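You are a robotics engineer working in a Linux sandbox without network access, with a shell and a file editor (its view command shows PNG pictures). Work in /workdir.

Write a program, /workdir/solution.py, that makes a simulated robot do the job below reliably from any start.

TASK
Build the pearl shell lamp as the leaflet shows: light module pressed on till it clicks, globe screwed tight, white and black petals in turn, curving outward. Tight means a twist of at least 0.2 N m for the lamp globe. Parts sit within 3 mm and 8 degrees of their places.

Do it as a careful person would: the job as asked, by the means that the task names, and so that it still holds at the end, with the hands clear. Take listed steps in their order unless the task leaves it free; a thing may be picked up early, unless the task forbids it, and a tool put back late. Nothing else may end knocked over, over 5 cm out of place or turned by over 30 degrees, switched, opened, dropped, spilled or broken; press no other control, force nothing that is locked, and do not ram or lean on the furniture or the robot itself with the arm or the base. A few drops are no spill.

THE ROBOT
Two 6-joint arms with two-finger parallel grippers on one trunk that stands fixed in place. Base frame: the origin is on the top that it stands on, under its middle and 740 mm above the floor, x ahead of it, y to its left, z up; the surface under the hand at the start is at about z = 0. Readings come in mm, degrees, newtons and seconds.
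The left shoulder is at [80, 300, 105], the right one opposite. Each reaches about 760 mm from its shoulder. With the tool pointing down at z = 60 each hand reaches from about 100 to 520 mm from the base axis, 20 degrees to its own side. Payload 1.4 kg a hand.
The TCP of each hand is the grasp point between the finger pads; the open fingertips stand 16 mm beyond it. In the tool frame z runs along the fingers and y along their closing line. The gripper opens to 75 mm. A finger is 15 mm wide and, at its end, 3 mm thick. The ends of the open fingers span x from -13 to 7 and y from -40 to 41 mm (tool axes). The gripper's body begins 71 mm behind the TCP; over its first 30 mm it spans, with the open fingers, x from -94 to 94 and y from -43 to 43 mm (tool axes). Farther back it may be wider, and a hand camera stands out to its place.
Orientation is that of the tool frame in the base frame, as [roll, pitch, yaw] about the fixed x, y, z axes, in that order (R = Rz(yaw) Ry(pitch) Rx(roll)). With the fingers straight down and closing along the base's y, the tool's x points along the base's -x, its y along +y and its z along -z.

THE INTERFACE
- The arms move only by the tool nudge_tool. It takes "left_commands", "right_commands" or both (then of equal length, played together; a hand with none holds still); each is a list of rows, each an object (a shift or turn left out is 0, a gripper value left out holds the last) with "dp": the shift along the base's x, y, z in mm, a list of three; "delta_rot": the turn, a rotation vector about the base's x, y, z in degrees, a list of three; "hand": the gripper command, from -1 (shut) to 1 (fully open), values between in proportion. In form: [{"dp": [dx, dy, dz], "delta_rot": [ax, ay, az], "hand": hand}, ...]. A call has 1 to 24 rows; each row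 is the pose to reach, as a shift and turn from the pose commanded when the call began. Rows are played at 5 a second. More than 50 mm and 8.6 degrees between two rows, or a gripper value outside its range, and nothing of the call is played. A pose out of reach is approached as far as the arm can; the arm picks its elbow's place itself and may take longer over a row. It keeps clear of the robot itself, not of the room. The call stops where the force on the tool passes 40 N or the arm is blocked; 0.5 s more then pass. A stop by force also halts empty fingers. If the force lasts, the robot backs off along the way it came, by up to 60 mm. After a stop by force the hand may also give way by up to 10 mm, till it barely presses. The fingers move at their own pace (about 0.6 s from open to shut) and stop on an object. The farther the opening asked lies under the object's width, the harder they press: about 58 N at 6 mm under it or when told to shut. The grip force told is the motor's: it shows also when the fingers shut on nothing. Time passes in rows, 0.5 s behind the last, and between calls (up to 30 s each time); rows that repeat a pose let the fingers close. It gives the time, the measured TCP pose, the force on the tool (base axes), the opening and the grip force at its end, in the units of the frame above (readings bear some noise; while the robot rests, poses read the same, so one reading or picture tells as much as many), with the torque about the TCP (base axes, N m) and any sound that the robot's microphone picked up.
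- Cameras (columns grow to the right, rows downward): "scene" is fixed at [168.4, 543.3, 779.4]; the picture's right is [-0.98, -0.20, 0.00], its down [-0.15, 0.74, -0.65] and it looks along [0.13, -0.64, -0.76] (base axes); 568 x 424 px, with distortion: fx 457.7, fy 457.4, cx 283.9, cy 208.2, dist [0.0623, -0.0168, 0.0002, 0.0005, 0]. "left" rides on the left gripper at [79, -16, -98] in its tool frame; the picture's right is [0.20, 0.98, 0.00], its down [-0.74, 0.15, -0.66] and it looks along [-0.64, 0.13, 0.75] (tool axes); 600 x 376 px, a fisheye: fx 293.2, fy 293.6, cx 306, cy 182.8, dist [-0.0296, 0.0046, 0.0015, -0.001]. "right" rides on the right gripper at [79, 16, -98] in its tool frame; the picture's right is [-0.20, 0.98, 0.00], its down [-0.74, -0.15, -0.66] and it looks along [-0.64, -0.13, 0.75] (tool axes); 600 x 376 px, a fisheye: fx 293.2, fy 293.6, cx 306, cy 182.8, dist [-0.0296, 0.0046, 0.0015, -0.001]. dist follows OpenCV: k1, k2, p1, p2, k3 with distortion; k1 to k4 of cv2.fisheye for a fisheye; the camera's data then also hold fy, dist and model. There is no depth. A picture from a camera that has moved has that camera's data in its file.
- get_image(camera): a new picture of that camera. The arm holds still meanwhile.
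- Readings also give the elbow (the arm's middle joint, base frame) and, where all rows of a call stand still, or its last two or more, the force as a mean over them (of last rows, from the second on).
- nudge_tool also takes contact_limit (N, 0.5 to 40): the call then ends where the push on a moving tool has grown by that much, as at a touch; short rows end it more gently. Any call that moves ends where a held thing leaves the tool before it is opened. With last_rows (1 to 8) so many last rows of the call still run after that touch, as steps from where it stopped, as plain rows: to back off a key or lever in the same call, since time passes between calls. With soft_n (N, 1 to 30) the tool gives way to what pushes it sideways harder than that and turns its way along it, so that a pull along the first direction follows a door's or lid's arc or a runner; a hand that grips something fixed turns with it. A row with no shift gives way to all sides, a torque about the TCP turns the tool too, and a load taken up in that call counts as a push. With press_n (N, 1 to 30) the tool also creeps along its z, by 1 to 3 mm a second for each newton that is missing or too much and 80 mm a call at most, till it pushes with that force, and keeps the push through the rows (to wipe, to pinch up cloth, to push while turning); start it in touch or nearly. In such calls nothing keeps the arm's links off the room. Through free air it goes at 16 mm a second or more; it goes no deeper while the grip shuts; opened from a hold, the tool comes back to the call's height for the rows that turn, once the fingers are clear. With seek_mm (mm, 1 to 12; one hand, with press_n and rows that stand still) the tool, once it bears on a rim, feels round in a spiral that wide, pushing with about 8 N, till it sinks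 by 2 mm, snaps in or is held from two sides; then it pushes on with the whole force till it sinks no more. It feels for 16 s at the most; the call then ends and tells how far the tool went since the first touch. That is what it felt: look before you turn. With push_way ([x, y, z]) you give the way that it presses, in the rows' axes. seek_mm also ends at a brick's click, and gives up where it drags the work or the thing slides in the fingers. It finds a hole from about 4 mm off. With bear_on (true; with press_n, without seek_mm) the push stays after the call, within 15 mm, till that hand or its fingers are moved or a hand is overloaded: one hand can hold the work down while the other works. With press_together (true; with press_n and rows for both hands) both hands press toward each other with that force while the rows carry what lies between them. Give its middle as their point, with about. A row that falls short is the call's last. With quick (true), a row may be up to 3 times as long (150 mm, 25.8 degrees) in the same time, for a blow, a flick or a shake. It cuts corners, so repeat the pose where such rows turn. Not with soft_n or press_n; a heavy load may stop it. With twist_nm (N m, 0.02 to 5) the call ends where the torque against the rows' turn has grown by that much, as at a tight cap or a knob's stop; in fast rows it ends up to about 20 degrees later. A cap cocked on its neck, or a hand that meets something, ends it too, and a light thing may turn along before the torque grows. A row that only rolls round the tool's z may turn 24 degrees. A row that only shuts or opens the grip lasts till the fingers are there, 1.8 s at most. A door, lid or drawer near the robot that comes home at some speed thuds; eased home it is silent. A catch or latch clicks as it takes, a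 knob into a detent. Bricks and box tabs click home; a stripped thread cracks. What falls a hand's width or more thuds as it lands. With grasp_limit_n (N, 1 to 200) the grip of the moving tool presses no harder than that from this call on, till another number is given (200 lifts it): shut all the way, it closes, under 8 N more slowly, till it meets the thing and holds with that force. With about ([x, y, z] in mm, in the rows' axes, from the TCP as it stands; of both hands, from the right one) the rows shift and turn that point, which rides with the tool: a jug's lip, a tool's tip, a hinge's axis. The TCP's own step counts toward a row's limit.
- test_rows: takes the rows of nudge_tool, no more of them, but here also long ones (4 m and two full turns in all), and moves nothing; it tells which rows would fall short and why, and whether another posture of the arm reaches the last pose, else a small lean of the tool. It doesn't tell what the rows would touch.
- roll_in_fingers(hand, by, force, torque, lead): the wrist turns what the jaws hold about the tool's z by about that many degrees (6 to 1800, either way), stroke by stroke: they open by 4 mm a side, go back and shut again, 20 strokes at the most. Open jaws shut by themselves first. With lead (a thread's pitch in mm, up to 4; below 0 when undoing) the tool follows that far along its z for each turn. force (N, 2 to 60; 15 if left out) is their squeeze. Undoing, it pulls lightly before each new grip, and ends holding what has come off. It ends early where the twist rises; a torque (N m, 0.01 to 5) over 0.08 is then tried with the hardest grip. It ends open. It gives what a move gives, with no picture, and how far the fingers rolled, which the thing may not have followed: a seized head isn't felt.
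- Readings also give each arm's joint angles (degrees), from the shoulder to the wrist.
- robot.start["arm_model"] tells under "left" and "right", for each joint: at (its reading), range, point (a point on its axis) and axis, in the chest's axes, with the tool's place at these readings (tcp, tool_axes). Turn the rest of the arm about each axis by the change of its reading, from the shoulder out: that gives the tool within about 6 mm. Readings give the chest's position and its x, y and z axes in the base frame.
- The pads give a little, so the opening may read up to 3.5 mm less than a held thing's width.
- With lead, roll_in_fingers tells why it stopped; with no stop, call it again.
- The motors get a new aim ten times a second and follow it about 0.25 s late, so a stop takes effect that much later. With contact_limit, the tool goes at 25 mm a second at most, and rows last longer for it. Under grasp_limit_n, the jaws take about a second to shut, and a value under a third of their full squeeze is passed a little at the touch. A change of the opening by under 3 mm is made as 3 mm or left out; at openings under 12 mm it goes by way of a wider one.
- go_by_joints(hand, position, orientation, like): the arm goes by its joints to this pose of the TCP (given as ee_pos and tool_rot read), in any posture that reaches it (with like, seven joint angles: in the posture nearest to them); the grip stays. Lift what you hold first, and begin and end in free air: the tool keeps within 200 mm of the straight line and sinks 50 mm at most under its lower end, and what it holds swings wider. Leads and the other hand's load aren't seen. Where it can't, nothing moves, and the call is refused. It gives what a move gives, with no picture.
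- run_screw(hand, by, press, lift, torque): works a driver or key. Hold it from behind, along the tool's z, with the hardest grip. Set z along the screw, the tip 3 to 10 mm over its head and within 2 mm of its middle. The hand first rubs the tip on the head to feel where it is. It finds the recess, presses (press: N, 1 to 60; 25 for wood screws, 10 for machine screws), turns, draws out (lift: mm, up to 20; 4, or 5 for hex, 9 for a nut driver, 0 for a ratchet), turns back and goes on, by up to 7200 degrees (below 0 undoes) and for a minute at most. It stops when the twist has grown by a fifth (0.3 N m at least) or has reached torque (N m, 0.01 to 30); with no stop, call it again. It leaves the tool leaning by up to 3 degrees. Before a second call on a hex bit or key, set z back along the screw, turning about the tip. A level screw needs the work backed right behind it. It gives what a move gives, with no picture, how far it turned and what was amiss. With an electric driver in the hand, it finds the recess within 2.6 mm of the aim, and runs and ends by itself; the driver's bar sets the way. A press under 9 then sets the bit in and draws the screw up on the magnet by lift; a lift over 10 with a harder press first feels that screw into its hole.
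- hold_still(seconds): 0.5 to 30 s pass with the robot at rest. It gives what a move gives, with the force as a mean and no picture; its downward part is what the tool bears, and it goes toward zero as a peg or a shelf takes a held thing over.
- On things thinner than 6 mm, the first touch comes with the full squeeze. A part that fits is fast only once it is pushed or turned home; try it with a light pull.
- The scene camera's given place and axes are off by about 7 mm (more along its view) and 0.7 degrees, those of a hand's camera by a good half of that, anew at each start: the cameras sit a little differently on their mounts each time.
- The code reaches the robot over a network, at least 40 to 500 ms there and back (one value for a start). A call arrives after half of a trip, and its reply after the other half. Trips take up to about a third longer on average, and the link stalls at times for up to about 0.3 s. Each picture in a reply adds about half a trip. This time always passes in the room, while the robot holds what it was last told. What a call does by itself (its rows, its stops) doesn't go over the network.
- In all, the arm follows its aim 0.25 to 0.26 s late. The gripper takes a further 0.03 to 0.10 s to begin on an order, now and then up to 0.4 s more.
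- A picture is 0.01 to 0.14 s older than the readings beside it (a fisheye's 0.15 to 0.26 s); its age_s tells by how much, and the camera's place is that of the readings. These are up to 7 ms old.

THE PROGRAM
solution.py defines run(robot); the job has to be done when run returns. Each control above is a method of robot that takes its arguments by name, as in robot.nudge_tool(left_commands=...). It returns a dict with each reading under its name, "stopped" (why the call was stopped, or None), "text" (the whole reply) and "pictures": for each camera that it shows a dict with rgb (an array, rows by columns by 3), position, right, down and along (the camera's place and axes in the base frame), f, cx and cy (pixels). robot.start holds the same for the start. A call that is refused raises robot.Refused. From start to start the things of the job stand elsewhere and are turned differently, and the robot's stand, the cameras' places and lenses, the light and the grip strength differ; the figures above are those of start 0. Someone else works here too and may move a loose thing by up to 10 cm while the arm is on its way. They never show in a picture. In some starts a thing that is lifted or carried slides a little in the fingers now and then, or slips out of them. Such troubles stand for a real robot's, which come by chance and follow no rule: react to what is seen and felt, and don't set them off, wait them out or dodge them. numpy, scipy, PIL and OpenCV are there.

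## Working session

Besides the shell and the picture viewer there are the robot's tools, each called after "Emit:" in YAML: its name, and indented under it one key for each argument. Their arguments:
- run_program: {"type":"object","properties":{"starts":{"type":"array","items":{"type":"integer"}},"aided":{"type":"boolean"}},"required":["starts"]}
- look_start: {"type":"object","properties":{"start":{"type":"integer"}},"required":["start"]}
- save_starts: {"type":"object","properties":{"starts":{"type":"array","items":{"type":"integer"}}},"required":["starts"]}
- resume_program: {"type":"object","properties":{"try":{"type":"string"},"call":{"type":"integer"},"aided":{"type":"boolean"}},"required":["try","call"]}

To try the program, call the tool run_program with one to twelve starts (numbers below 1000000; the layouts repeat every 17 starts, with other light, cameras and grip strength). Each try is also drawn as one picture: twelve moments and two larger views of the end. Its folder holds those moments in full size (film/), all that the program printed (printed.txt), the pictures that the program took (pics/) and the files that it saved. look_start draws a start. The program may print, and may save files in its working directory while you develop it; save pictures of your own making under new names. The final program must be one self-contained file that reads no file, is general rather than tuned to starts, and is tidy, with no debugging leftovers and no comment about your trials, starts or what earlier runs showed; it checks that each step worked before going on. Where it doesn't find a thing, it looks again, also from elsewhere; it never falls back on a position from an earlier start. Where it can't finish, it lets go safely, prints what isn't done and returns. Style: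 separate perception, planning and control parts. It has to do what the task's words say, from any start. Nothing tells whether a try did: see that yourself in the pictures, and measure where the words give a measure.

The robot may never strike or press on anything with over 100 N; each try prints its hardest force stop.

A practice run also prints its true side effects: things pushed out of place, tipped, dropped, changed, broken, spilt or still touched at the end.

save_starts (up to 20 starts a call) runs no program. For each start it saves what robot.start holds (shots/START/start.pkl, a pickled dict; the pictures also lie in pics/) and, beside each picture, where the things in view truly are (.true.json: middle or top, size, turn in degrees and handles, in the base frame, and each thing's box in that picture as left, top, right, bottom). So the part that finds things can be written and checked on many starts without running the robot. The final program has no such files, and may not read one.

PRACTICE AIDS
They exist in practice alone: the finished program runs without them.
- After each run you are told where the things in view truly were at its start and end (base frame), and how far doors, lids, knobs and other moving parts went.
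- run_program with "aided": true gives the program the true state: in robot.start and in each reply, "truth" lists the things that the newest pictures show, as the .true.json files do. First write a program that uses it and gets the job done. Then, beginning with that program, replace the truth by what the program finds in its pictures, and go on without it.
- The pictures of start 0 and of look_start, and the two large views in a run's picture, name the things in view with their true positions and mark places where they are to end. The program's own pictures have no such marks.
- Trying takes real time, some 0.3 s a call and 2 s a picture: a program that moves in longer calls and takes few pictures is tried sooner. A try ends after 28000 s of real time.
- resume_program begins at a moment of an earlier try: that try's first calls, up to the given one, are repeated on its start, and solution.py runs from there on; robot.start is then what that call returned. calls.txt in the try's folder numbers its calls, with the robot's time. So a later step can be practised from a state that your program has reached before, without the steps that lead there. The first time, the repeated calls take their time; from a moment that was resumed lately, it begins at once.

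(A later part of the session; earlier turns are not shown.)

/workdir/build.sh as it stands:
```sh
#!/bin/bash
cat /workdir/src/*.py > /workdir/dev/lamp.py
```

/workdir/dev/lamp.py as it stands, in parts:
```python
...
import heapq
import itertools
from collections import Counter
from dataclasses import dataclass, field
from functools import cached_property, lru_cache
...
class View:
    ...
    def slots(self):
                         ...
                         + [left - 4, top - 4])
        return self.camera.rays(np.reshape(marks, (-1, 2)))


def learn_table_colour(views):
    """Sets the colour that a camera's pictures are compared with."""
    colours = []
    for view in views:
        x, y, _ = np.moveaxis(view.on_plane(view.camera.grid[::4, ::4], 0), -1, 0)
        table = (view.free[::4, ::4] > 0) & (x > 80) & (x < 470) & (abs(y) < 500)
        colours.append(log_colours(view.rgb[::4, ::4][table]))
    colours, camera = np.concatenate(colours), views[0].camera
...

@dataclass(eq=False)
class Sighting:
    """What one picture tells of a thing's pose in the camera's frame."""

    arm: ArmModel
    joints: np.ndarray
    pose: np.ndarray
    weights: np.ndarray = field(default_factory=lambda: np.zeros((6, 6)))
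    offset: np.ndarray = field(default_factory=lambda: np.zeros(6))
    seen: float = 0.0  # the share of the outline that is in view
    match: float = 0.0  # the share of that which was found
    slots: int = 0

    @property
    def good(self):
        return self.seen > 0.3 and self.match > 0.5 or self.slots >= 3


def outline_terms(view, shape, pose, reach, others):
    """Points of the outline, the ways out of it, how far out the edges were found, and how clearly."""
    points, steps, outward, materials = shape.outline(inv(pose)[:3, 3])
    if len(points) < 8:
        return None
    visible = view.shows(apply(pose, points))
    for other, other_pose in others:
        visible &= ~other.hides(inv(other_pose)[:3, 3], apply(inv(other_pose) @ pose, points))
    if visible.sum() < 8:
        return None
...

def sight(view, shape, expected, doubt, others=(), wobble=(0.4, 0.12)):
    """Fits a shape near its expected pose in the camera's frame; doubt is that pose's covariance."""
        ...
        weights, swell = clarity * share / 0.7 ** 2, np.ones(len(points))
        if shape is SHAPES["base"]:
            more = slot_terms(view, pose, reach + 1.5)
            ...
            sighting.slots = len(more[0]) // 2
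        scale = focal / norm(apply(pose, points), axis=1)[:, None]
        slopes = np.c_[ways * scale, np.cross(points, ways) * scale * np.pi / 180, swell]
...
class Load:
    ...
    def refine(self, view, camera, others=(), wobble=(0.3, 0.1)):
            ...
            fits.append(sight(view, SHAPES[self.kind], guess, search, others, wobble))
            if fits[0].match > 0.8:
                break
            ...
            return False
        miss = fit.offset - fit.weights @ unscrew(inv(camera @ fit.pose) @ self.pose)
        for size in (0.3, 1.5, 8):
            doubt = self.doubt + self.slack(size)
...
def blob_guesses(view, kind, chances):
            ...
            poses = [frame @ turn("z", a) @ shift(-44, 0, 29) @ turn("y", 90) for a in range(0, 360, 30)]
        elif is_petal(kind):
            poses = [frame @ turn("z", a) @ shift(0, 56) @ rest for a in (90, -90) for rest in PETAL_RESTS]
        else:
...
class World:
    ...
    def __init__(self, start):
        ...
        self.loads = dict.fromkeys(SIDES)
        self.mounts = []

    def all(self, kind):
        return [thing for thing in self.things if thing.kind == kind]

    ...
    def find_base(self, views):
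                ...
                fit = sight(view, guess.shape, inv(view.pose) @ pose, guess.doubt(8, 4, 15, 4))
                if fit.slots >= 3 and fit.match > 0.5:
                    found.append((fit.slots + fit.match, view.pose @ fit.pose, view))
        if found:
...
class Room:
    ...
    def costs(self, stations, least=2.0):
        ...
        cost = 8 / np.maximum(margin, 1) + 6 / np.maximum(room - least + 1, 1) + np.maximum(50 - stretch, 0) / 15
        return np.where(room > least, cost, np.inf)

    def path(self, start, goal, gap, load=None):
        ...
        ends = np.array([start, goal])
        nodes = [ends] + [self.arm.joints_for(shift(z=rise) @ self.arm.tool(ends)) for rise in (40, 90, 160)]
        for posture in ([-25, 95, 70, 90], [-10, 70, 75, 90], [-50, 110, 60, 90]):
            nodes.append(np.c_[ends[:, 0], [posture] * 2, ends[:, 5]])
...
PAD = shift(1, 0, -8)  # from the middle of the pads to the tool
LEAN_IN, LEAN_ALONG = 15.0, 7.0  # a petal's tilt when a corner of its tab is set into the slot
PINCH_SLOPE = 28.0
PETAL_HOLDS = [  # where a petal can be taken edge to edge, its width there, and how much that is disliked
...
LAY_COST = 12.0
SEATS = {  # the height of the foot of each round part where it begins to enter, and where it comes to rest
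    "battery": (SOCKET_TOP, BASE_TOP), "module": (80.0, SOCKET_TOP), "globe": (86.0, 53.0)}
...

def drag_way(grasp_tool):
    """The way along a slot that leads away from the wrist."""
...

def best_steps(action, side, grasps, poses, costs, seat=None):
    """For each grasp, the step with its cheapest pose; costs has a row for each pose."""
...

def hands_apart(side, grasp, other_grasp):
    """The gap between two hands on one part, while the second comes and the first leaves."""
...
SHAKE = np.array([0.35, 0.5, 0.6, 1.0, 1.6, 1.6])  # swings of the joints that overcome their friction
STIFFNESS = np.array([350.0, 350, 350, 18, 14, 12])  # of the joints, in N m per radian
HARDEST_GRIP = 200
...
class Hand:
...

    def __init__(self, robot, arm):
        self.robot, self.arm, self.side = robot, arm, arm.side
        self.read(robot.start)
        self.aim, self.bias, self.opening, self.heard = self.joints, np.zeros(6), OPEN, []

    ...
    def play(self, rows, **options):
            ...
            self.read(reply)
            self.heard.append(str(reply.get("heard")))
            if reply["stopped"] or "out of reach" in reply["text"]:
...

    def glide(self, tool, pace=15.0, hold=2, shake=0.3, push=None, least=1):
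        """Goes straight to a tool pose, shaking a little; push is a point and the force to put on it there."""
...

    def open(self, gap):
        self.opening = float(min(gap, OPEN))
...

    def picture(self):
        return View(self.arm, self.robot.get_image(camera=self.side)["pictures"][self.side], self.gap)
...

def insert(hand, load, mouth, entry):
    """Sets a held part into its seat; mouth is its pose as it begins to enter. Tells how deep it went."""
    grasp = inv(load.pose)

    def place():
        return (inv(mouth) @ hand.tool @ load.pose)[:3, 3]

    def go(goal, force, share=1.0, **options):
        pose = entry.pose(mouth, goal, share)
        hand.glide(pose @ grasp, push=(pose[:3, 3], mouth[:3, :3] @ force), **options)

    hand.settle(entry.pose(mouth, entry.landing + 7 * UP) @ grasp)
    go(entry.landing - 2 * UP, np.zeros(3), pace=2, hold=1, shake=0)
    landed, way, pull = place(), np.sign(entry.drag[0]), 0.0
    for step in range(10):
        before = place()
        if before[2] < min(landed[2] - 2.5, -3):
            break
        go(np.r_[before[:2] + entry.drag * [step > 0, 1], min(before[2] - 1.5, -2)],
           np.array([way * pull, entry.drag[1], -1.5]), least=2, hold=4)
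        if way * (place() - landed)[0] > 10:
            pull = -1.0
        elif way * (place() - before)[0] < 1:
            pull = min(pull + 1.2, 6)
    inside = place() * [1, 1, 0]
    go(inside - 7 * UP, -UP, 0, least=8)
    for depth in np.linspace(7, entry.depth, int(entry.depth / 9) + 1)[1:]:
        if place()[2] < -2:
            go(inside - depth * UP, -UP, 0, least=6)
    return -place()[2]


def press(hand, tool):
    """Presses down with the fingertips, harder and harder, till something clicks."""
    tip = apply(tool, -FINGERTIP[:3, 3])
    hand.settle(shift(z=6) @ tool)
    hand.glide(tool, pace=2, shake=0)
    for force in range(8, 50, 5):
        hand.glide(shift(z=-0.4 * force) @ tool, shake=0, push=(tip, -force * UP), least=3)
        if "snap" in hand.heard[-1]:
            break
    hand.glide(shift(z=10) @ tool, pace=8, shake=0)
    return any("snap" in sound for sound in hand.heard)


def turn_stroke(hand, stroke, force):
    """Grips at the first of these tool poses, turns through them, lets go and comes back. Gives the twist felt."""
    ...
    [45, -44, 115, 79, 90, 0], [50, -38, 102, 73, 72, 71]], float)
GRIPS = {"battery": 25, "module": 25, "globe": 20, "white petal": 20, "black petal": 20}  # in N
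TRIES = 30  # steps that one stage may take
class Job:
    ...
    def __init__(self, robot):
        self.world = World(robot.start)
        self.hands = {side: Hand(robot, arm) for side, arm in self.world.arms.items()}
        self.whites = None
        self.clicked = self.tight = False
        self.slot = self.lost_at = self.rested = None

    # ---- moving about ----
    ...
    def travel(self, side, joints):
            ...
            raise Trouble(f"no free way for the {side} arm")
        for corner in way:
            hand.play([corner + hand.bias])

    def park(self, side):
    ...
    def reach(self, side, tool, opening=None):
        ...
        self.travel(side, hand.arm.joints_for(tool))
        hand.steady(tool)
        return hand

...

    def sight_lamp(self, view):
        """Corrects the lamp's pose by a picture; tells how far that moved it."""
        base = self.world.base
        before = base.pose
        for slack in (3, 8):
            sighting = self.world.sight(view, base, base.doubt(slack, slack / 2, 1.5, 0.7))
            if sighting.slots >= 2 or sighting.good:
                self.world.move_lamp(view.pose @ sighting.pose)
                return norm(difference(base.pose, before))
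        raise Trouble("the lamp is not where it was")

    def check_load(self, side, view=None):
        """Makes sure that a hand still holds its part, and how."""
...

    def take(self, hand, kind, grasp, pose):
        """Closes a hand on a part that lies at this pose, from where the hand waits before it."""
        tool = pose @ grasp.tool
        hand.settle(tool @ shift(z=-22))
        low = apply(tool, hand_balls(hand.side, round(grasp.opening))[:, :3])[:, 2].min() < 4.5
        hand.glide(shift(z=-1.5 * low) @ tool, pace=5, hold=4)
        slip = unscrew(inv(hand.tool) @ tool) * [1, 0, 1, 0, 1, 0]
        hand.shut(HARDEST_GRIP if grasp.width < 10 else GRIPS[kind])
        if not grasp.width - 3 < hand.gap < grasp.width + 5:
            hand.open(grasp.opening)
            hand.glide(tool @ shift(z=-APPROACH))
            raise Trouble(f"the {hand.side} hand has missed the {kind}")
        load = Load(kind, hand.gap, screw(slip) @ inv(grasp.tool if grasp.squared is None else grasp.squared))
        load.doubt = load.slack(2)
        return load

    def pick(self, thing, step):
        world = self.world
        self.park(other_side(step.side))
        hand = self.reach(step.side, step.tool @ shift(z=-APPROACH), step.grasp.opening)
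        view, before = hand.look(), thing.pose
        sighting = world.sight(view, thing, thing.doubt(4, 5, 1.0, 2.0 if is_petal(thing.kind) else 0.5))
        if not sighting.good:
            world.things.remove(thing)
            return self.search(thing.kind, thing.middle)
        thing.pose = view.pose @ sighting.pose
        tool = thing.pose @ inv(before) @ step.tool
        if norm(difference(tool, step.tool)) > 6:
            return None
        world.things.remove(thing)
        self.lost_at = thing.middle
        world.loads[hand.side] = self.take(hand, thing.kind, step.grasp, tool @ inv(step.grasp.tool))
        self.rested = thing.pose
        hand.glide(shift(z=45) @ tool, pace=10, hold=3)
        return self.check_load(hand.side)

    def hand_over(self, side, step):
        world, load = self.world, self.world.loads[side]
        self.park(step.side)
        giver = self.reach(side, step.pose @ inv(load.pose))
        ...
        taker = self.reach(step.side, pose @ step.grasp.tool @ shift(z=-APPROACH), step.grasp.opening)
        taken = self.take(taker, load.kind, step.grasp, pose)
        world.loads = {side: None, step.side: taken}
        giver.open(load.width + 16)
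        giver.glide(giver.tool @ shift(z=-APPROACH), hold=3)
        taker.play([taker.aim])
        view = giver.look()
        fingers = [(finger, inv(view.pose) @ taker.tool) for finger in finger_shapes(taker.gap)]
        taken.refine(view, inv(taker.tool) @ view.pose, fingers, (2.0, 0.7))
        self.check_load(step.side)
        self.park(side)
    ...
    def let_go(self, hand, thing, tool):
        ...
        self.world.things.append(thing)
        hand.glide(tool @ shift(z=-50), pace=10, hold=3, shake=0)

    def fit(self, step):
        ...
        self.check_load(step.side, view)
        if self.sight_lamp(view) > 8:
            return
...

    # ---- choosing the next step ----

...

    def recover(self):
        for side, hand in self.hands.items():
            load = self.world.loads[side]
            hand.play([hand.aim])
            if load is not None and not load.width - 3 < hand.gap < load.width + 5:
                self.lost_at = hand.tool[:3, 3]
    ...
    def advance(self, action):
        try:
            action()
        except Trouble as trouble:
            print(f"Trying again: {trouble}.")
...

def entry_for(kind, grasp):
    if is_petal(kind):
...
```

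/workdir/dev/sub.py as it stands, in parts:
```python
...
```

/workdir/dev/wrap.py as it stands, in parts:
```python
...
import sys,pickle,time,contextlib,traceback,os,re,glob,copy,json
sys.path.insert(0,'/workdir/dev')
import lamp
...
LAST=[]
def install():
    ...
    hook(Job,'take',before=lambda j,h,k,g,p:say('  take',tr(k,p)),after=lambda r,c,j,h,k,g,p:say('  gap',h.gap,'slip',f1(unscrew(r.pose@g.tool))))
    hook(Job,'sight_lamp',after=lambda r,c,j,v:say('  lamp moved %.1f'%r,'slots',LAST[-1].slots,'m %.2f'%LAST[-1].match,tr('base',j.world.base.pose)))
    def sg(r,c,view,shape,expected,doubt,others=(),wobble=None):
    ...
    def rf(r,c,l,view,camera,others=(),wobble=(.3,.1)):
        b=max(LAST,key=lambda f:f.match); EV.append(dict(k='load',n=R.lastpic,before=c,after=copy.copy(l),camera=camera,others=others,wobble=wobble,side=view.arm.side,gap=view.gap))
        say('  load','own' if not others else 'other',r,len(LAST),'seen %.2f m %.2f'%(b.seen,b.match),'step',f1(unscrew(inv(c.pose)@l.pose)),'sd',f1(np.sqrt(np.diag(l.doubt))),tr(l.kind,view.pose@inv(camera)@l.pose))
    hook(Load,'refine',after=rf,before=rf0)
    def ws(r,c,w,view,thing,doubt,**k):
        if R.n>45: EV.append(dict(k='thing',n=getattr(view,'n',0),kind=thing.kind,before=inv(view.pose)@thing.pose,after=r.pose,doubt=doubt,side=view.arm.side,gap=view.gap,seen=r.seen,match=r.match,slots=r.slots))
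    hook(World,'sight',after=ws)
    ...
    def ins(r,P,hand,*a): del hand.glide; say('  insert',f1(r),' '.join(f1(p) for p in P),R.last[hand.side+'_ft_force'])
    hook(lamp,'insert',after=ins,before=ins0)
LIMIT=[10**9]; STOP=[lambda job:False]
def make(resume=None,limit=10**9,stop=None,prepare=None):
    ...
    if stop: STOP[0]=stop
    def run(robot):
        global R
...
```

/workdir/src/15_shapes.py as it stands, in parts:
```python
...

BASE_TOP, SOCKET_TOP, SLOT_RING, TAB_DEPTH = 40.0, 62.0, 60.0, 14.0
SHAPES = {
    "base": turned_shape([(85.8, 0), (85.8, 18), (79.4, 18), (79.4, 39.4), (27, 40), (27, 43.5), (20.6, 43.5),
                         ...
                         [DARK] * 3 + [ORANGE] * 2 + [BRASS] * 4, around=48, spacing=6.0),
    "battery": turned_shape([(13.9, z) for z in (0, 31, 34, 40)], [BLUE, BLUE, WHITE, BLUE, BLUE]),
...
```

```bash
cd /workdir
python - <<'E'
import sys; sys.path.insert(0,'dev')
from sub import *
sub(15,'for z in (0, 31, 34, 40)','for z in (0, 32.5, 36.5, 40)')
sub(15,'BASE_TOP, SOCKET_TOP, SLOT_RING, TAB_DEPTH = 40.0, 62.0, 60.0, 14.0','BASE_TOP, SOCKET_TOP, SLOT_RING, TAB_DEPTH = 40.0, 62.0, 60.0, 14.0\nLIGHT_RING, LIGHT_HEIGHT = 9.9, 24.5')
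# ---- vision: marks
sub(20,'''        return self.camera.rays(np.reshape(marks, (-1, 2)))
''','''        return self.camera.rays(np.reshape(marks, (-1, 2)))

    @cached_property
    def lights(self):
        """The rays to small yellow marks."""
        _, red, blue = np.moveaxis(self.colours(self.rgb), -1, 0)
        yellow = (blue < -0.4) & (red < 0.05 - 0.2 * blue) & (self.free > 0)
        _, _, boxes, centres = cv2.connectedComponentsWithStats(yellow.astype(np.uint8))
        return self.camera.rays(centres[(boxes[:, 4] > 6) & (boxes[:, 4] < 200)])
''')
cut(20,'    slots: int = 0','def outline_terms','''    marks: int = 0  # how many of the base's slots or of the module's lights were found

    @property
    def quality(self):
        return max(self.match * min(self.seen / 0.25, 1), min(self.marks / 5, 1))

    @property
    def good(self):
        return self.quality > 0.5


''')
sub(20,'''def sight(view, shape''','''def light_terms(view, pose, reach):
    """The same for the ring of lights on the module's top, with one way for each."""
    eye, found = inv(pose)[:3, 3], view.lights @ pose[:3, :3]
    outward = unit((eye + found * (LIGHT_HEIGHT - eye[2]) / np.minimum(found[:, 2:], -0.1)) * [1, 1, 0])
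    points = LIGHT_RING * outward + LIGHT_HEIGHT * UP
    ways, misses = unit(np.cross(np.cross(UP, outward), points - eye)), found - unit(points - eye)
    near = (view.camera.focal[0] * norm(misses, axis=1) < reach) & (found[:, 2] < -0.1)
    return points[near], ways[near], view.camera.focal[0] * np.sum(ways * misses, 1)[near]


MARK_TERMS = {SHAPES["base"]: slot_terms, SHAPES["module"]: light_terms}


def sight(view, shape''')
cut(20,'''        if shape is SHAPES["base"]:''','''        scale = focal''','''        if shape in MARK_TERMS:
            more = MARK_TERMS[shape](view, pose, reach + 1.5)
            points, ways, misses = (np.concatenate(pair) for pair in zip((points, ways, misses), more))
            sighting.marks = len(np.unique(more[0], axis=0))
            weights = np.r_[weights / (1 + min(sighting.marks, 5)), np.full(len(more[0]), 25.0)]
            swell = np.r_[swell, 0 * more[2]]
''')
sub(25,'fit.slots >= 3 and fit.match > 0.5','fit.marks >= 3 and fit.match > 0.5')
sub(25,'(fit.slots + fit.match,','(fit.marks + fit.match,')
cut(25,'            if fits[0].match > 0.8:','        miss = fit.offset','''            if fits[0].quality > 0.7:
                break
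        fit = max(fits, key=lambda fit: fit.quality + 0.15 * (fit is fits[0]))
        if not fit.good:
            return False
''')
sub(25,'for size in (0.3, 1.5, 8):','for size in (0.2, 1.5, 8):')
sub(25,'''        self.mounts = []

''','''        self.mounts = []
        self.mishaps = {side: np.zeros((0, 6)) for side in SIDES}  # the postures in which steps have failed

''')
# ---- room
sub(30,'''        return np.where(room > least, cost, np.inf)''','''        nearness = np.nan_to_num([np.exp(-(cdist(q, self.world.mishaps[self.side]) / 15) ** 2) for q in joints])
        return np.where(room > least, cost + 2 * nearness.max(0).sum(1), np.inf)''')
sub(30,'''        nodes = [ends] + [self.arm.joints_for(shift(z=rise) @ self.arm.tool(ends)) for rise in (40, 90, 160)]
''','''        tools = self.arm.tool(ends)
        nodes = [ends, self.arm.joints_for(tools @ shift(z=-50))]
        nodes += [self.arm.joints_for(shift(z=rise) @ tools) for rise in (40, 90, 160)]
''')
# ---- control
cut(40,'SHAKE = ','STIFFNESS','FRICTION = np.array([0.04, 0.14, 0.03, 0.38, 0.38, 0.38])  # how far each joint trails its aim\n')
cut(40,'    def glide(','    def open(','''    def glide(self, tool, pace=15.0, hold=3, push=None):
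        """Goes straight to a tool pose; push is a point and the force to put on it there."""
        goal = self.arm.joints_for(tool)
        if not joint_margin(goal) > -1:
            raise Trouble(f"the {self.side} arm can't reach its goal")
        start, end = self.poses([self.joints, goal])
        step = difference(end, start)
        count = int(max(norm(step[:3]) / pace, norm(step[3:]) / min(pace, 6))) + 1
        shares = np.minimum(np.arange(1, count + hold + 1) / count, 1)
        rows = inverse_kinematics(self.arm.sign, stepped(start, shares[:, None] * step))
        lead = FRICTION * np.clip((goal - self.joints) / 0.1, -1, 1)
        self.play(rows + lead + self.bias + (self.deflection(goal, *push) if push else 0))

    def settle(self, tool, tries=3):
        """Comes to rest in free air at a pose, and learns how far the arm sags there."""
        for _ in range(tries):
            self.glide(tool)
            if norm(difference(tool, self.tool) * [1, 1, 0.6, 1.5, 1.5, 1]) < 1.3:
                break
            self.bias = self.bias + 0.4 * (self.arm.joints_for(tool) - self.joints)

''')
cut(40,'@dataclass\nclass Entry','def press(','''def insert(hand, load, mouth, entry):
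    """Sets a held part into its seat; mouth is its pose as it begins to enter. Tells how deep it went."""
    grasp = inv(load.pose)

    def place():
        return (inv(mouth) @ hand.tool @ load.pose)[:3, 3]

    def go(goal, force, share=1.0, pace=2.0):
        pose = entry.pose(mouth, goal, share)
        hand.glide(pose @ grasp, pace, push=(pose[:3, 3], mouth[:3, :3] @ force))

    hand.settle(entry.pose(mouth, entry.landing + 7 * UP) @ grasp)
    go(entry.landing, np.zeros(3))
    way, pull = np.sign(entry.drag[0]), 0.0
    for step in range(10):
        before = place()
        if before[2] < -entry.caught or way * before[0] > 7:
            break
        go(before + np.r_[entry.drag * [step > 0, 1], -1.5], np.array([way * pull, entry.drag[1], -1.5]))
        if step > 0 and way * (place() - before)[0] < 1:
            pull = min(pull + 1.2, 6)
    inside = place() * [1, 1, 0]
    if place()[2] < -entry.caught:
        go(inside - (entry.caught + 4) * UP, -UP, 0)
        for _ in range(int(entry.depth / 4)):
            before = place()
            go(before * [1, 1, 0] + max(before[2] - 6, -entry.depth - 1) * UP, -UP, 0)
            if place()[2] > before[2] - 1 or place()[2] < 1 - entry.depth:
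                break
    return -place()[2]


''')
cut(40,'def press(','def turn_stroke','''def press(hand, tool):
    """Presses down with the fingertips, harder and harder, till something clicks."""
    tip, earlier = apply(tool, -FINGERTIP[:3, 3]), len(hand.heard)
    hand.settle(shift(z=6) @ tool)
    hand.glide(tool, pace=2)
    for force in range(8, 50, 5):
        hand.glide(shift(z=-0.4 * force) @ tool, push=(tip, -force * UP))
        if "snap" in hand.heard[earlier:]:
            break
    hand.glide(shift(z=10) @ tool, pace=8)


''')
sub(40,'''        self.aim, self.bias, self.opening, self.heard = self.joints, np.zeros(6), OPEN, []''','''        self.aim, self.bias, self.opening, self.heard = self.joints, np.zeros(6), OPEN, heard''')
sub(40,'def __init__(self, robot, arm):','def __init__(self, robot, arm, heard):')
sub(40,'''self.heard.append(str(reply.get("heard")))''','''self.heard += re.findall("snap|pop|thud|crack", str(reply.get("heard")))''')
sub(10,'import itertools\n','import itertools\nimport re\n')
# ---- routes
cut(35,'def drag_way','def best_steps','''@dataclass
class Entry:
    """How a part finds its seat: it leans, lands short of the mouth on its lowest edge, and is dragged in along x.

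    Once it is caught so deep, it is set upright and lowered to its full depth.
    """

    lean: np.ndarray
    landing: np.ndarray
    drag: np.ndarray
    caught: float
    depth: float

    def pose(self, mouth, place, share=1.0):
        return mouth @ shift(*place) @ screw(np.r_[0, 0, 0, share * self.lean])


def entry_for(kind, grasp):
    """The drag leads away from the wrist. A peg leans into it, a cap leans back."""
    way = -1.0 if apply(grasp.tool, inv(WRIST_TO_TOOL)[:3, 3])[0] > 0 else 1.0
    if is_petal(kind):
        return Entry(np.array([15, 7 * way, 0]), np.array([-3 * way, 2.5, 0]), np.array([1.5 * way, -1.5]), 3.5, TAB_DEPTH)
    mouth, rest, lean = SEATS[kind]
    return Entry(np.array([0, lean * way, 0]), np.array([-2.5 * way, 0, 0]), np.array([1.5 * way, 0]), 5.0, mouth - rest)


''')
cut(35,'LEAN_IN, LEAN_ALONG','PINCH_SLOPE','')
cut(35,'SEATS = {','@dataclass(eq=False)\nclass Grasp','''SEATS = {  # the height of each round part's foot where it begins to enter and where it comes to rest, and its lean
    "battery": (SOCKET_TOP, BASE_TOP, 12.0), "module": (80.0, SOCKET_TOP, -10.0), "globe": (86.0, 53.0, -6.0)}


''')
cut(35,'''    if is_petal(kind):
        held = np''','def hands_apart','''    entries = [entry_for(kind, grasp) for grasp in grasps]
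    entering = (poses[:, None] @ np.array([entry.pose(shift(z=entry.depth), entry.landing) @ grasp.tool
                                           for entry, grasp in zip(entries, grasps)])).reshape(-1, 4, 4)
    stations = [(shift(z=2) @ tools, loose), (entering, widths), (shift(z=HOVER + 10) @ entering, widths),
                (tools @ shift(z=-25), loose), (tools @ shift(z=-50), loose)]
    blind = (entering @ room.arm.mount)[:, 2, 3] < 110
    costs = room.costs(stations, 1.0) + 3 * (1 + tools[:, 2, 2]) + 6 * blind
    return best_steps("fit", room.side, grasps, poses, costs, seat)


''')
E
cat > /tmp/ed.py <<'E'
import sys; sys.path.insert(0,'/workdir/dev')
from sub import *
sub(50,'''        self.hands = {side: Hand(robot, arm) for side, arm in self.world.arms.items()}
        self.whites = None
        self.clicked = self.tight = False
        self.slot = self.lost_at = self.rested = None
''','''        self.heard = []
        self.hands = {side: Hand(robot, arm, self.heard) for side, arm in self.world.arms.items()}
        self.whites = self.slot = self.lost_at = self.rested = self.busy = None
        self.tight = False

    @property
    def clicked(self):
        """Whether the module has snapped in and not come off since."""
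        return [sound for sound in self.heard if sound in ("snap", "pop")][-1:] == ["snap"]
''')
sub(50,'''        for corner in way:
            hand.play([corner + hand.bias])
''','''        self.busy, hand.bias = side, np.zeros(6)
        for corner in way:
            hand.play([corner])
''')
sub(50,'        hand.steady(tool)\n','        hand.settle(tool, tries=1)\n')
cut(50,'    def sight_lamp','    def check_load','''    def sight_lamp(self, view):
        """Corrects the lamp's pose by a picture; tells whether it stands where it was thought to."""
        base = self.world.base
        before = base.pose
        for slack in (3, 8):
            sighting = self.world.sight(view, base, base.doubt(slack, slack / 2, 1.0, 0.5))
            if sighting.marks >= 2 or sighting.match * sighting.seen > 0.2 and sighting.match > 0.7:
                self.world.move_lamp(view.pose @ sighting.pose)
                return norm(difference(base.pose, before)) < 10
        raise Trouble("the lamp is not where it was")

''')
cut(50,'    def take(','    def hand_over(','''    def take(self, hand, kind, grasp, pose):
        """Closes a hand on a part that lies at this pose, from where the hand waits before it."""
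        tool = pose @ grasp.tool
        low = apply(tool, hand_balls(hand.side, round(grasp.opening))[:, :3])[:, 2].min() < 4.5
        hand.glide(shift(z=-1.0 * low) @ tool, pace=5)
        slip = unscrew(inv(hand.tool) @ tool) * [1, 0, 1, 0, 1, 0]
        hand.shut(HARDEST_GRIP if grasp.width < 10 else GRIPS[kind])
        if not grasp.width - 3 < hand.gap < grasp.width + 5:
            hand.open(grasp.opening)
            hand.glide(tool @ shift(z=-APPROACH))
            raise Trouble(f"the {hand.side} hand has missed the {kind}")
        load = Load(kind, hand.gap, screw(slip) @ inv(grasp.tool if grasp.squared is None else grasp.squared))
        load.doubt = load.slack(2.0 if is_petal(kind) else 0.8)
        return load

    def pick(self, thing, step):
        world, grasp = self.world, step.grasp
        self.park(other_side(step.side))
        hand = self.reach(step.side, step.tool @ shift(z=-APPROACH), grasp.opening)
        spin = inv(thing.pose) @ step.pose
        for slack in (4, 1.5):
            view = hand.look()
            sighting = world.sight(view, thing, thing.doubt(slack, slack, 1.0, 2.0 if is_petal(thing.kind) else 0.5))
            if not sighting.good:
                world.things.remove(thing)
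                hand.glide(step.tool @ shift(z=-APPROACH))
                return self.search(thing.kind, thing.middle)
            thing.pose = view.pose @ sighting.pose
            tool = thing.pose @ spin @ grasp.tool
            if norm(difference(tool, step.tool)) > 7:
                return hand.glide(step.tool @ shift(z=-APPROACH))
            hand.settle(tool @ shift(z=-28), tries=2 if slack > 2 else 0)
        world.things.remove(thing)
        self.lost_at, self.rested = thing.middle, thing.pose
        world.loads[hand.side] = self.take(hand, thing.kind, grasp, thing.pose @ spin)
        hand.glide(shift(z=45) @ tool, pace=10)
        return self.check_load(hand.side)

''')
sub(50,'''        taken = self.take(taker, load.kind, step.grasp, pose)
''','''        view = taker.look()
        sighting = sight(view, SHAPES[load.kind], inv(view.pose) @ pose, Thing(load.kind, pose).doubt(3, 1.5, 3, 1.5),
                         giver.fingers_in(view))
        if sighting.good:
            pose = view.pose @ sighting.pose
        taker.settle(pose @ step.grasp.tool @ shift(z=-30), tries=2)
        taken = self.take(taker, load.kind, step.grasp, pose)
''')
sub(50,'''        fingers = [(finger, inv(view.pose) @ taker.tool) for finger in finger_shapes(taker.gap)]
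        taken.refine(view, inv(taker.tool) @ view.pose, fingers, (2.0, 0.7))
''','''        taken.refine(view, inv(taker.tool) @ view.pose, taker.fingers_in(view), (2.0, 0.7))
''')
sub(40,'''    def picture(self):''','''    def fingers_in(self, view):
        return [(finger, inv(view.pose) @ self.tool) for finger in finger_shapes(self.gap)]

    def picture(self):''')
sub(50,'hand.glide(tool @ shift(z=-50), pace=10, hold=3, shake=0)','hand.glide(tool @ shift(z=-50), pace=10)')
sub(50,'giver.glide(giver.tool @ shift(z=-APPROACH), hold=3)','giver.glide(giver.tool @ shift(z=-APPROACH))')
cut(50,'        if self.sight_lamp(view) > 8:','    # ---- choosing','''        if not self.sight_lamp(view):
            return
        mouth = world.base.pose @ seat @ shift(z=entry.depth)
        if insert(hand, load, mouth, entry) < 0.7 * entry.depth:
            hand.glide(shift(z=HOVER + max(mouth[2, 3] - (hand.tool @ load.pose)[2, 3], 0)) @ hand.tool, pace=5)
            raise Trouble(f"the {load.kind} has not gone in")
        tool = hand.tool
        hand.glide(tool)
        self.let_go(hand, Thing(load.kind, world.base.pose @ seat, seat=seat), tool)

    def press_module(self):
        side, tool = press_step(self.world, self.world.things)
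        on_lamp = inv(self.world.base.pose) @ tool
        self.park(other_side(side))
        hand = self.reach(side, tool @ shift(z=-40), 0)
        hand.shut(HARDEST_GRIP)
        if self.sight_lamp(hand.look()):
            press(hand, self.world.base.pose @ on_lamp)
            hand.glide(tool @ shift(z=-40))

    def screw_globe(self):
        side, stroke = screw_stroke(self.world)
        on_lamp = inv(self.world.base.pose) @ stroke
        self.park(other_side(side))
        hand = self.reach(side, stroke[0] @ shift(z=-APPROACH), OPEN)
        if not self.sight_lamp(hand.look()):
            return
        stroke = self.world.base.pose @ on_lamp
        hand.settle(stroke[0] @ shift(z=-10))
        twists = []
        for count in range(int(1700 / STROKE_STEP / (len(stroke) - 1)) + 1):
            twist, gap = turn_stroke(hand, stroke, GRIPS["globe"])
            twists.append(twist)
        self.tight = True
        hand.glide(stroke[0] @ shift(z=-APPROACH))

''')
sub(50,'''    def recover(self):
''','''    def recover(self):
        """Notes the posture in which a step has failed, and whether a part has been lost."""
        if self.busy:
            self.world.mishaps[self.busy] = np.r_[self.world.mishaps[self.busy], [self.hands[self.busy].joints]]
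''')
sub(50,'''        try:
            action()''','''        self.busy = None
        try:
            action()''')
cut(50,'def entry_for','def run(robot)','')
sub(50,'"globe": 20,','"globe": 25,')
sub('/workdir/dev/wrap.py','LAST[-1].slots','LAST[-1].marks')
sub('/workdir/dev/wrap.py','slots=r.slots','slots=r.marks')
sub('/workdir/dev/wrap.py',"""say('  lamp moved %.1f'%r,""","""say('  lamp',r,""")
sub('/workdir/dev/wrap.py',"""b=max(LAST,key=lambda f:f.match)""","""b=max(LAST,key=lambda f:f.quality)""")
sub('/workdir/dev/wrap.py',"""'seen %.2f m %.2f'%(b.seen,b.match)""","""'seen %.2f q %.2f'%(b.seen,b.quality)""")
sub('/workdir/dev/wrap.py',"""    hook(lamp,'insert',""","""    hook(lamp,'turn_stroke',after=lambda r,c,h,s,f:say('  stroke',len(s),'tilt %.0f'%angle_between(s[0][:3,2],-UP),r,near('globe',s[0][:3,3])))
    hook(lamp,'insert',""")
E
python /tmp/ed.py; ./build.sh; cat > solution.py <<'E'
import sys; sys.path.insert(0,'/workdir/dev'); import wrap
run=wrap.make(limit=700)
E
cd dev; export OMP_NUM_THREADS=1 OPENBLAS_NUM_THREADS=1; ls /tmp/world*; timeout 500 python plan1.py 0 2 8
```

```text
/tmp/world102.pkl
/tmp/world103.pkl
/tmp/world104.pkl
/tmp/world105.pkl
/tmp/world106.pkl
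/tmp/world107.pkl
/tmp/world108.pkl
/tmp/world109.pkl
/tmp/world110.pkl
/tmp/world111.pkl
/tmp/world112.pkl
/tmp/world113.pkl
0 [ 367.5 -104.8]
   batte ['pick r 6.1', 'fit r 3.4'] 0.5s
   modul ['pick r 2.7', 'fit r 1.6'] 0.8s
   globe ['pick r 7.0', 'fit r 3.2'] 0.7s
   white ['pick l 7.4', 'pass r 5.4', 'fit r 1.2'] 1.4s
   white ['pick l 7.0', 'pass r 5.4', 'fit r 1.4'] 0.7s
   white ['pick r 6.6', 'pass l 5.3', 'fit l 1.3'] 1.3s
   black ['pick r 9.3', 'pass l 4.6', 'fit l 1.2'] 1.0s
   black ['pick r 13.1', 'pass l 8.0', 'fit l 2.2'] 0.7s
   black ['pick r 19.9', 'pass l 14.5', 'fit l 8.3'] 0.6s
2 [171.  -77.9]
   batte ['pick r 3.5', 'fit r 1.9'] 0.6s
   modul ['pick r 2.6', 'fit r 1.3'] 0.8s
   globe ['pick l 5.5', 'fit l 3.3'] 0.7s
   white ['pick l 6.6', 'pass r 5.0', 'fit r 1.2'] 1.2s
   white ['pick l 14.5', 'pass r 6.5', 'fit r 1.4'] 0.5s
   white ['pick r 7.3', 'pass l 4.7', 'fit l 1.2'] 1.2s
   black ['pick r 5.9', 'pass l 4.1', 'fit l 1.0'] 1.1s
   black ['pick r 9.4', 'pass l 6.9', 'fit l 1.8'] 0.6s
   black ['pick r 25.3', 'lay r 17.8', 'pick l 7.2', 'pass r 4.8', 'fit r 1.2'] 5.7s
8 [392.5 248. ]
   batte ['pick l 4.5', 'fit l 1.9'] 0.3s
   modul ['pick l 2.6', 'fit l 1.4'] 0.8s
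   globe ['pick l 6.7', 'fit l 4.6'] 0.6s
   white ['pick l 16.6', 'pass r 15.5', 'fit r 8.8'] 0.7s
   white ['pick l 24.2', 'lay l 20.9', 'pick r 8.5', 'pass l 4.9', 'fit l 1.2'] 5.8s
   white ['pick l 22.5', 'lay l 16.3', 'pick r 6.2', 'pass l 4.8', 'fit l 1.2'] 7.3s
   black ['pick r 5.8', 'pass l 4.3', 'fit l 1.0'] 1.6s
   black ['pick r 8.9', 'pass l 6.9', 'fit l 2.3'] 0.5s
   black ['pick r 11.3', 'pass l 6.9', 'fit l 2.5'] 0.7s
```

```bash
cd /workdir; mkdir -p dev/worlds; cp /tmp/world1*.pkl dev/worlds/; sed -i "s#/tmp/world#/workdir/dev/worlds/world#" dev/plan1.py
```

```text
(no output)
```

Emit:
run_program:
  starts: [119,123,127,129]
  aided: true

```text
start 119: the program ran to its end; ended at 806 s after 460 calls; force stops 0; side effects: none; picture: runs/044_start119/film.png
truly, at the start (base frame, mm): lamp base middle [367.0, -104.0, 31.0], turned 72.0 degrees; lamp battery middle [443.0, 154.0, 20.0], turned 60.0 degrees; white shell petal middle [363.0, 251.0, 10.0], turned -106.0 degrees; white shell petal middle [109.0, -126.0, 10.0], turned -64.0 degrees; white shell petal middle [218.0, -172.0, 10.0], turned 132.0 degrees; black shell petal middle [319.0, -391.0, 10.0], turned -175.0 degrees; black shell petal middle [340.0, -273.0, 16.0], turned 16.0 degrees; black shell petal middle [311.0, -527.0, 2.0], turned -172.0 degrees; light module middle [174.0, -485.0, 12.0], turned 45.0 degrees; lamp globe middle [180.0, -343.0, 29.0], turned 123.0 degrees; leaflet middle [657.0, -65.0, 133.0], turned -95.0 degrees; polished half shell middle [670.0, -550.0, 6.0], turned -90.0 degrees
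truly, at the end (base frame, mm): lamp base middle [382.0, -75.0, 31.0], turned 9.0 degrees; white shell petal middle [363.0, 251.0, 10.0], turned -106.0 degrees; white shell petal middle [109.0, -126.0, 10.0], turned -64.0 degrees; white shell petal middle [210.0, -174.0, 10.0], turned 161.0 degrees; black shell petal middle [319.0, -391.0, 10.0], turned -175.0 degrees; black shell petal middle [340.0, -273.0, 16.0], turned 16.0 degrees; black shell petal middle [311.0, -527.0, 2.0], turned -172.0 degrees; lamp globe middle [382.0, -75.0, 83.0], turned 69.0 degrees
23 troubles; Not done: screwing the globe tight, fitting the white petal, fitting the black petal | [460 806s] END cpu 31

start 123: the program ran to its end; ended at 962 s after 532 calls; force stops 0; side effects: none; picture: runs/044_start123/film.png
truly, at the start (base frame, mm): lamp base middle [219.0, 35.0, 31.0], turned -147.0 degrees; lamp battery middle [149.0, -132.0, 20.0], turned -44.0 degrees; white shell petal middle [410.0, 43.0, 10.0], turned -35.0 degrees; white shell petal middle [449.0, 167.0, 10.0], turned 162.0 degrees; white shell petal middle [246.0, 231.0, 10.0], turned -136.0 degrees; black shell petal middle [169.0, -312.0, 10.0], turned 80.0 degrees; black shell petal middle [501.0, -415.0, 10.0], turned 6.0 degrees; black shell petal middle [414.0, -318.0, 16.0], turned -97.0 degrees; light module middle [427.0, -249.0, 12.0], turned -85.0 degrees; lamp globe middle [416.0, -69.0, 29.0], turned 8.0 degrees; leaflet middle [616.0, -19.0, 133.0], turned -89.0 degrees; polished half shell middle [670.0, -500.0, 6.0], turned -90.0 degrees; polished half shell middle [610.0, -650.0, 6.0], turned -20.0 degrees
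truly, at the end (base frame, mm): lamp base middle [249.0, 66.0, 31.0], turned 6.0 degrees; white shell petal middle [410.0, 43.0, 10.0], turned -35.0 degrees; white shell petal middle [449.0, 167.0, 10.0], turned 162.0 degrees; white shell petal middle [246.0, 231.0, 10.0], turned -136.0 degrees; black shell petal middle [169.0, -312.0, 10.0], turned 80.0 degrees; black shell petal middle [501.0, -415.0, 10.0], turned 6.0 degrees; black shell petal middle [414.0, -318.0, 16.0], turned -97.0 degrees; lamp globe middle [249.0, 66.0, 83.0], turned -15.0 degrees
28 troubles; Not done: screwing the globe tight, fitting the white petal, fitting the black petal | [532 962s] END cpu 41

start 127: the program ran to its end; ended at 725 s after 373 calls; force stops 0; side effects: lamp globe is still touched; picture: runs/044_start127/film.png
truly, at the start (base frame, mm): lamp base middle [390.0, 248.0, 31.0], turned 105.0 degrees; lamp battery middle [147.0, 341.0, 20.0], turned 97.0 degrees; white shell petal middle [182.0, 490.0, 10.0], turned -16.0 degrees; white shell petal middle [352.0, 467.0, 16.0], turned -73.0 degrees; white shell petal middle [326.0, 391.0, 10.0], turned -93.0 degrees; black shell petal middle [480.0, -91.0, 10.0], turned -46.0 degrees; black shell petal middle [453.0, 40.0, 10.0], turned 47.0 degrees; black shell petal middle [255.0, -27.0, 10.0], turned -33.0 degrees; light module middle [77.0, 84.0, 12.0], turned 75.0 degrees; lamp globe middle [191.0, 158.0, 29.0], turned -133.0 degrees; leaflet middle [616.0, 333.0, 133.0], turned -89.0 degrees; polished half shell middle [610.0, -300.0, 6.0], turned -20.0 degrees; polished half shell middle [670.0, -150.0, 6.0], turned -90.0 degrees
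truly, at the end (base frame, mm): lamp base middle [390.0, 248.0, 31.0], turned 105.0 degrees; white shell petal middle [182.0, 490.0, 10.0], turned -16.0 degrees; white shell petal middle [352.0, 467.0, 16.0], turned -73.0 degrees; white shell petal middle [326.0, 391.0, 10.0], turned -93.0 degrees; black shell petal middle [480.0, -91.0, 10.0], turned -46.0 degrees; black shell petal middle [453.0, 40.0, 10.0], turned 47.0 degrees; black shell petal middle [255.0, -27.0, 10.0], turned -33.0 degrees; light module middle [390.0, 248.0, 74.0], turned -120.0 degrees; lamp globe middle [225.0, 468.0, 280.0], turned -140.0 degrees
29 troubles; Not done: fitting the globe, screwing the globe tight, fitting the white petal, fitting the black petal | [373 725s] END cpu 36

start 129: the program ran to its end; ended at 1435 s after 702 calls; force stops 0; side effects: petal white1 is still touched; picture: runs/044_start129/film.png
truly, at the start (base frame, mm): lamp base middle [328.0, -203.0, 31.0], turned -44.0 degrees; lamp battery middle [257.0, 53.0, 20.0], turned -17.0 degrees; white shell petal middle [159.0, -10.0, 10.0], turned 96.0 degrees; white shell petal middle [466.0, 45.0, 10.0], turned -125.0 degrees; white shell petal middle [126.0, -189.0, 10.0], turned 172.0 degrees; black shell petal middle [247.0, -626.0, 10.0], turned -33.0 degrees; black shell petal middle [485.0, -548.0, 10.0], turned 172.0 degrees; black shell petal middle [285.0, -497.0, 10.0], turned 157.0 degrees; light module middle [425.0, -379.0, 12.0], turned -98.0 degrees; lamp globe middle [124.0, -497.0, 29.0], turned -174.0 degrees; leaflet middle [632.0, -185.0, 133.0], turned -90.0 degrees
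truly, at the end (base frame, mm): lamp base middle [320.0, -175.0, 31.0], turned -36.0 degrees; white shell petal middle [360.0, -151.0, 104.0], turned -12.0 degrees; white shell petal middle [466.0, 45.0, 10.0], turned -125.0 degrees; white shell petal middle [126.0, -189.0, 10.0], turned 172.0 degrees; black shell petal middle [247.0, -626.0, 10.0], turned -33.0 degrees; black shell petal middle [485.0, -548.0, 10.0], turned 172.0 degrees; black shell petal middle [285.0, -497.0, 10.0], turned 157.0 degrees; lamp globe middle [320.0, -175.0, 83.0], turned 157.0 degrees; leaflet middle [632.0, -185.0, 133.0], turned -90.0 degrees
32 troubles; [702 1435s] stopped by harness | [702 1435s] END cpu 46
```

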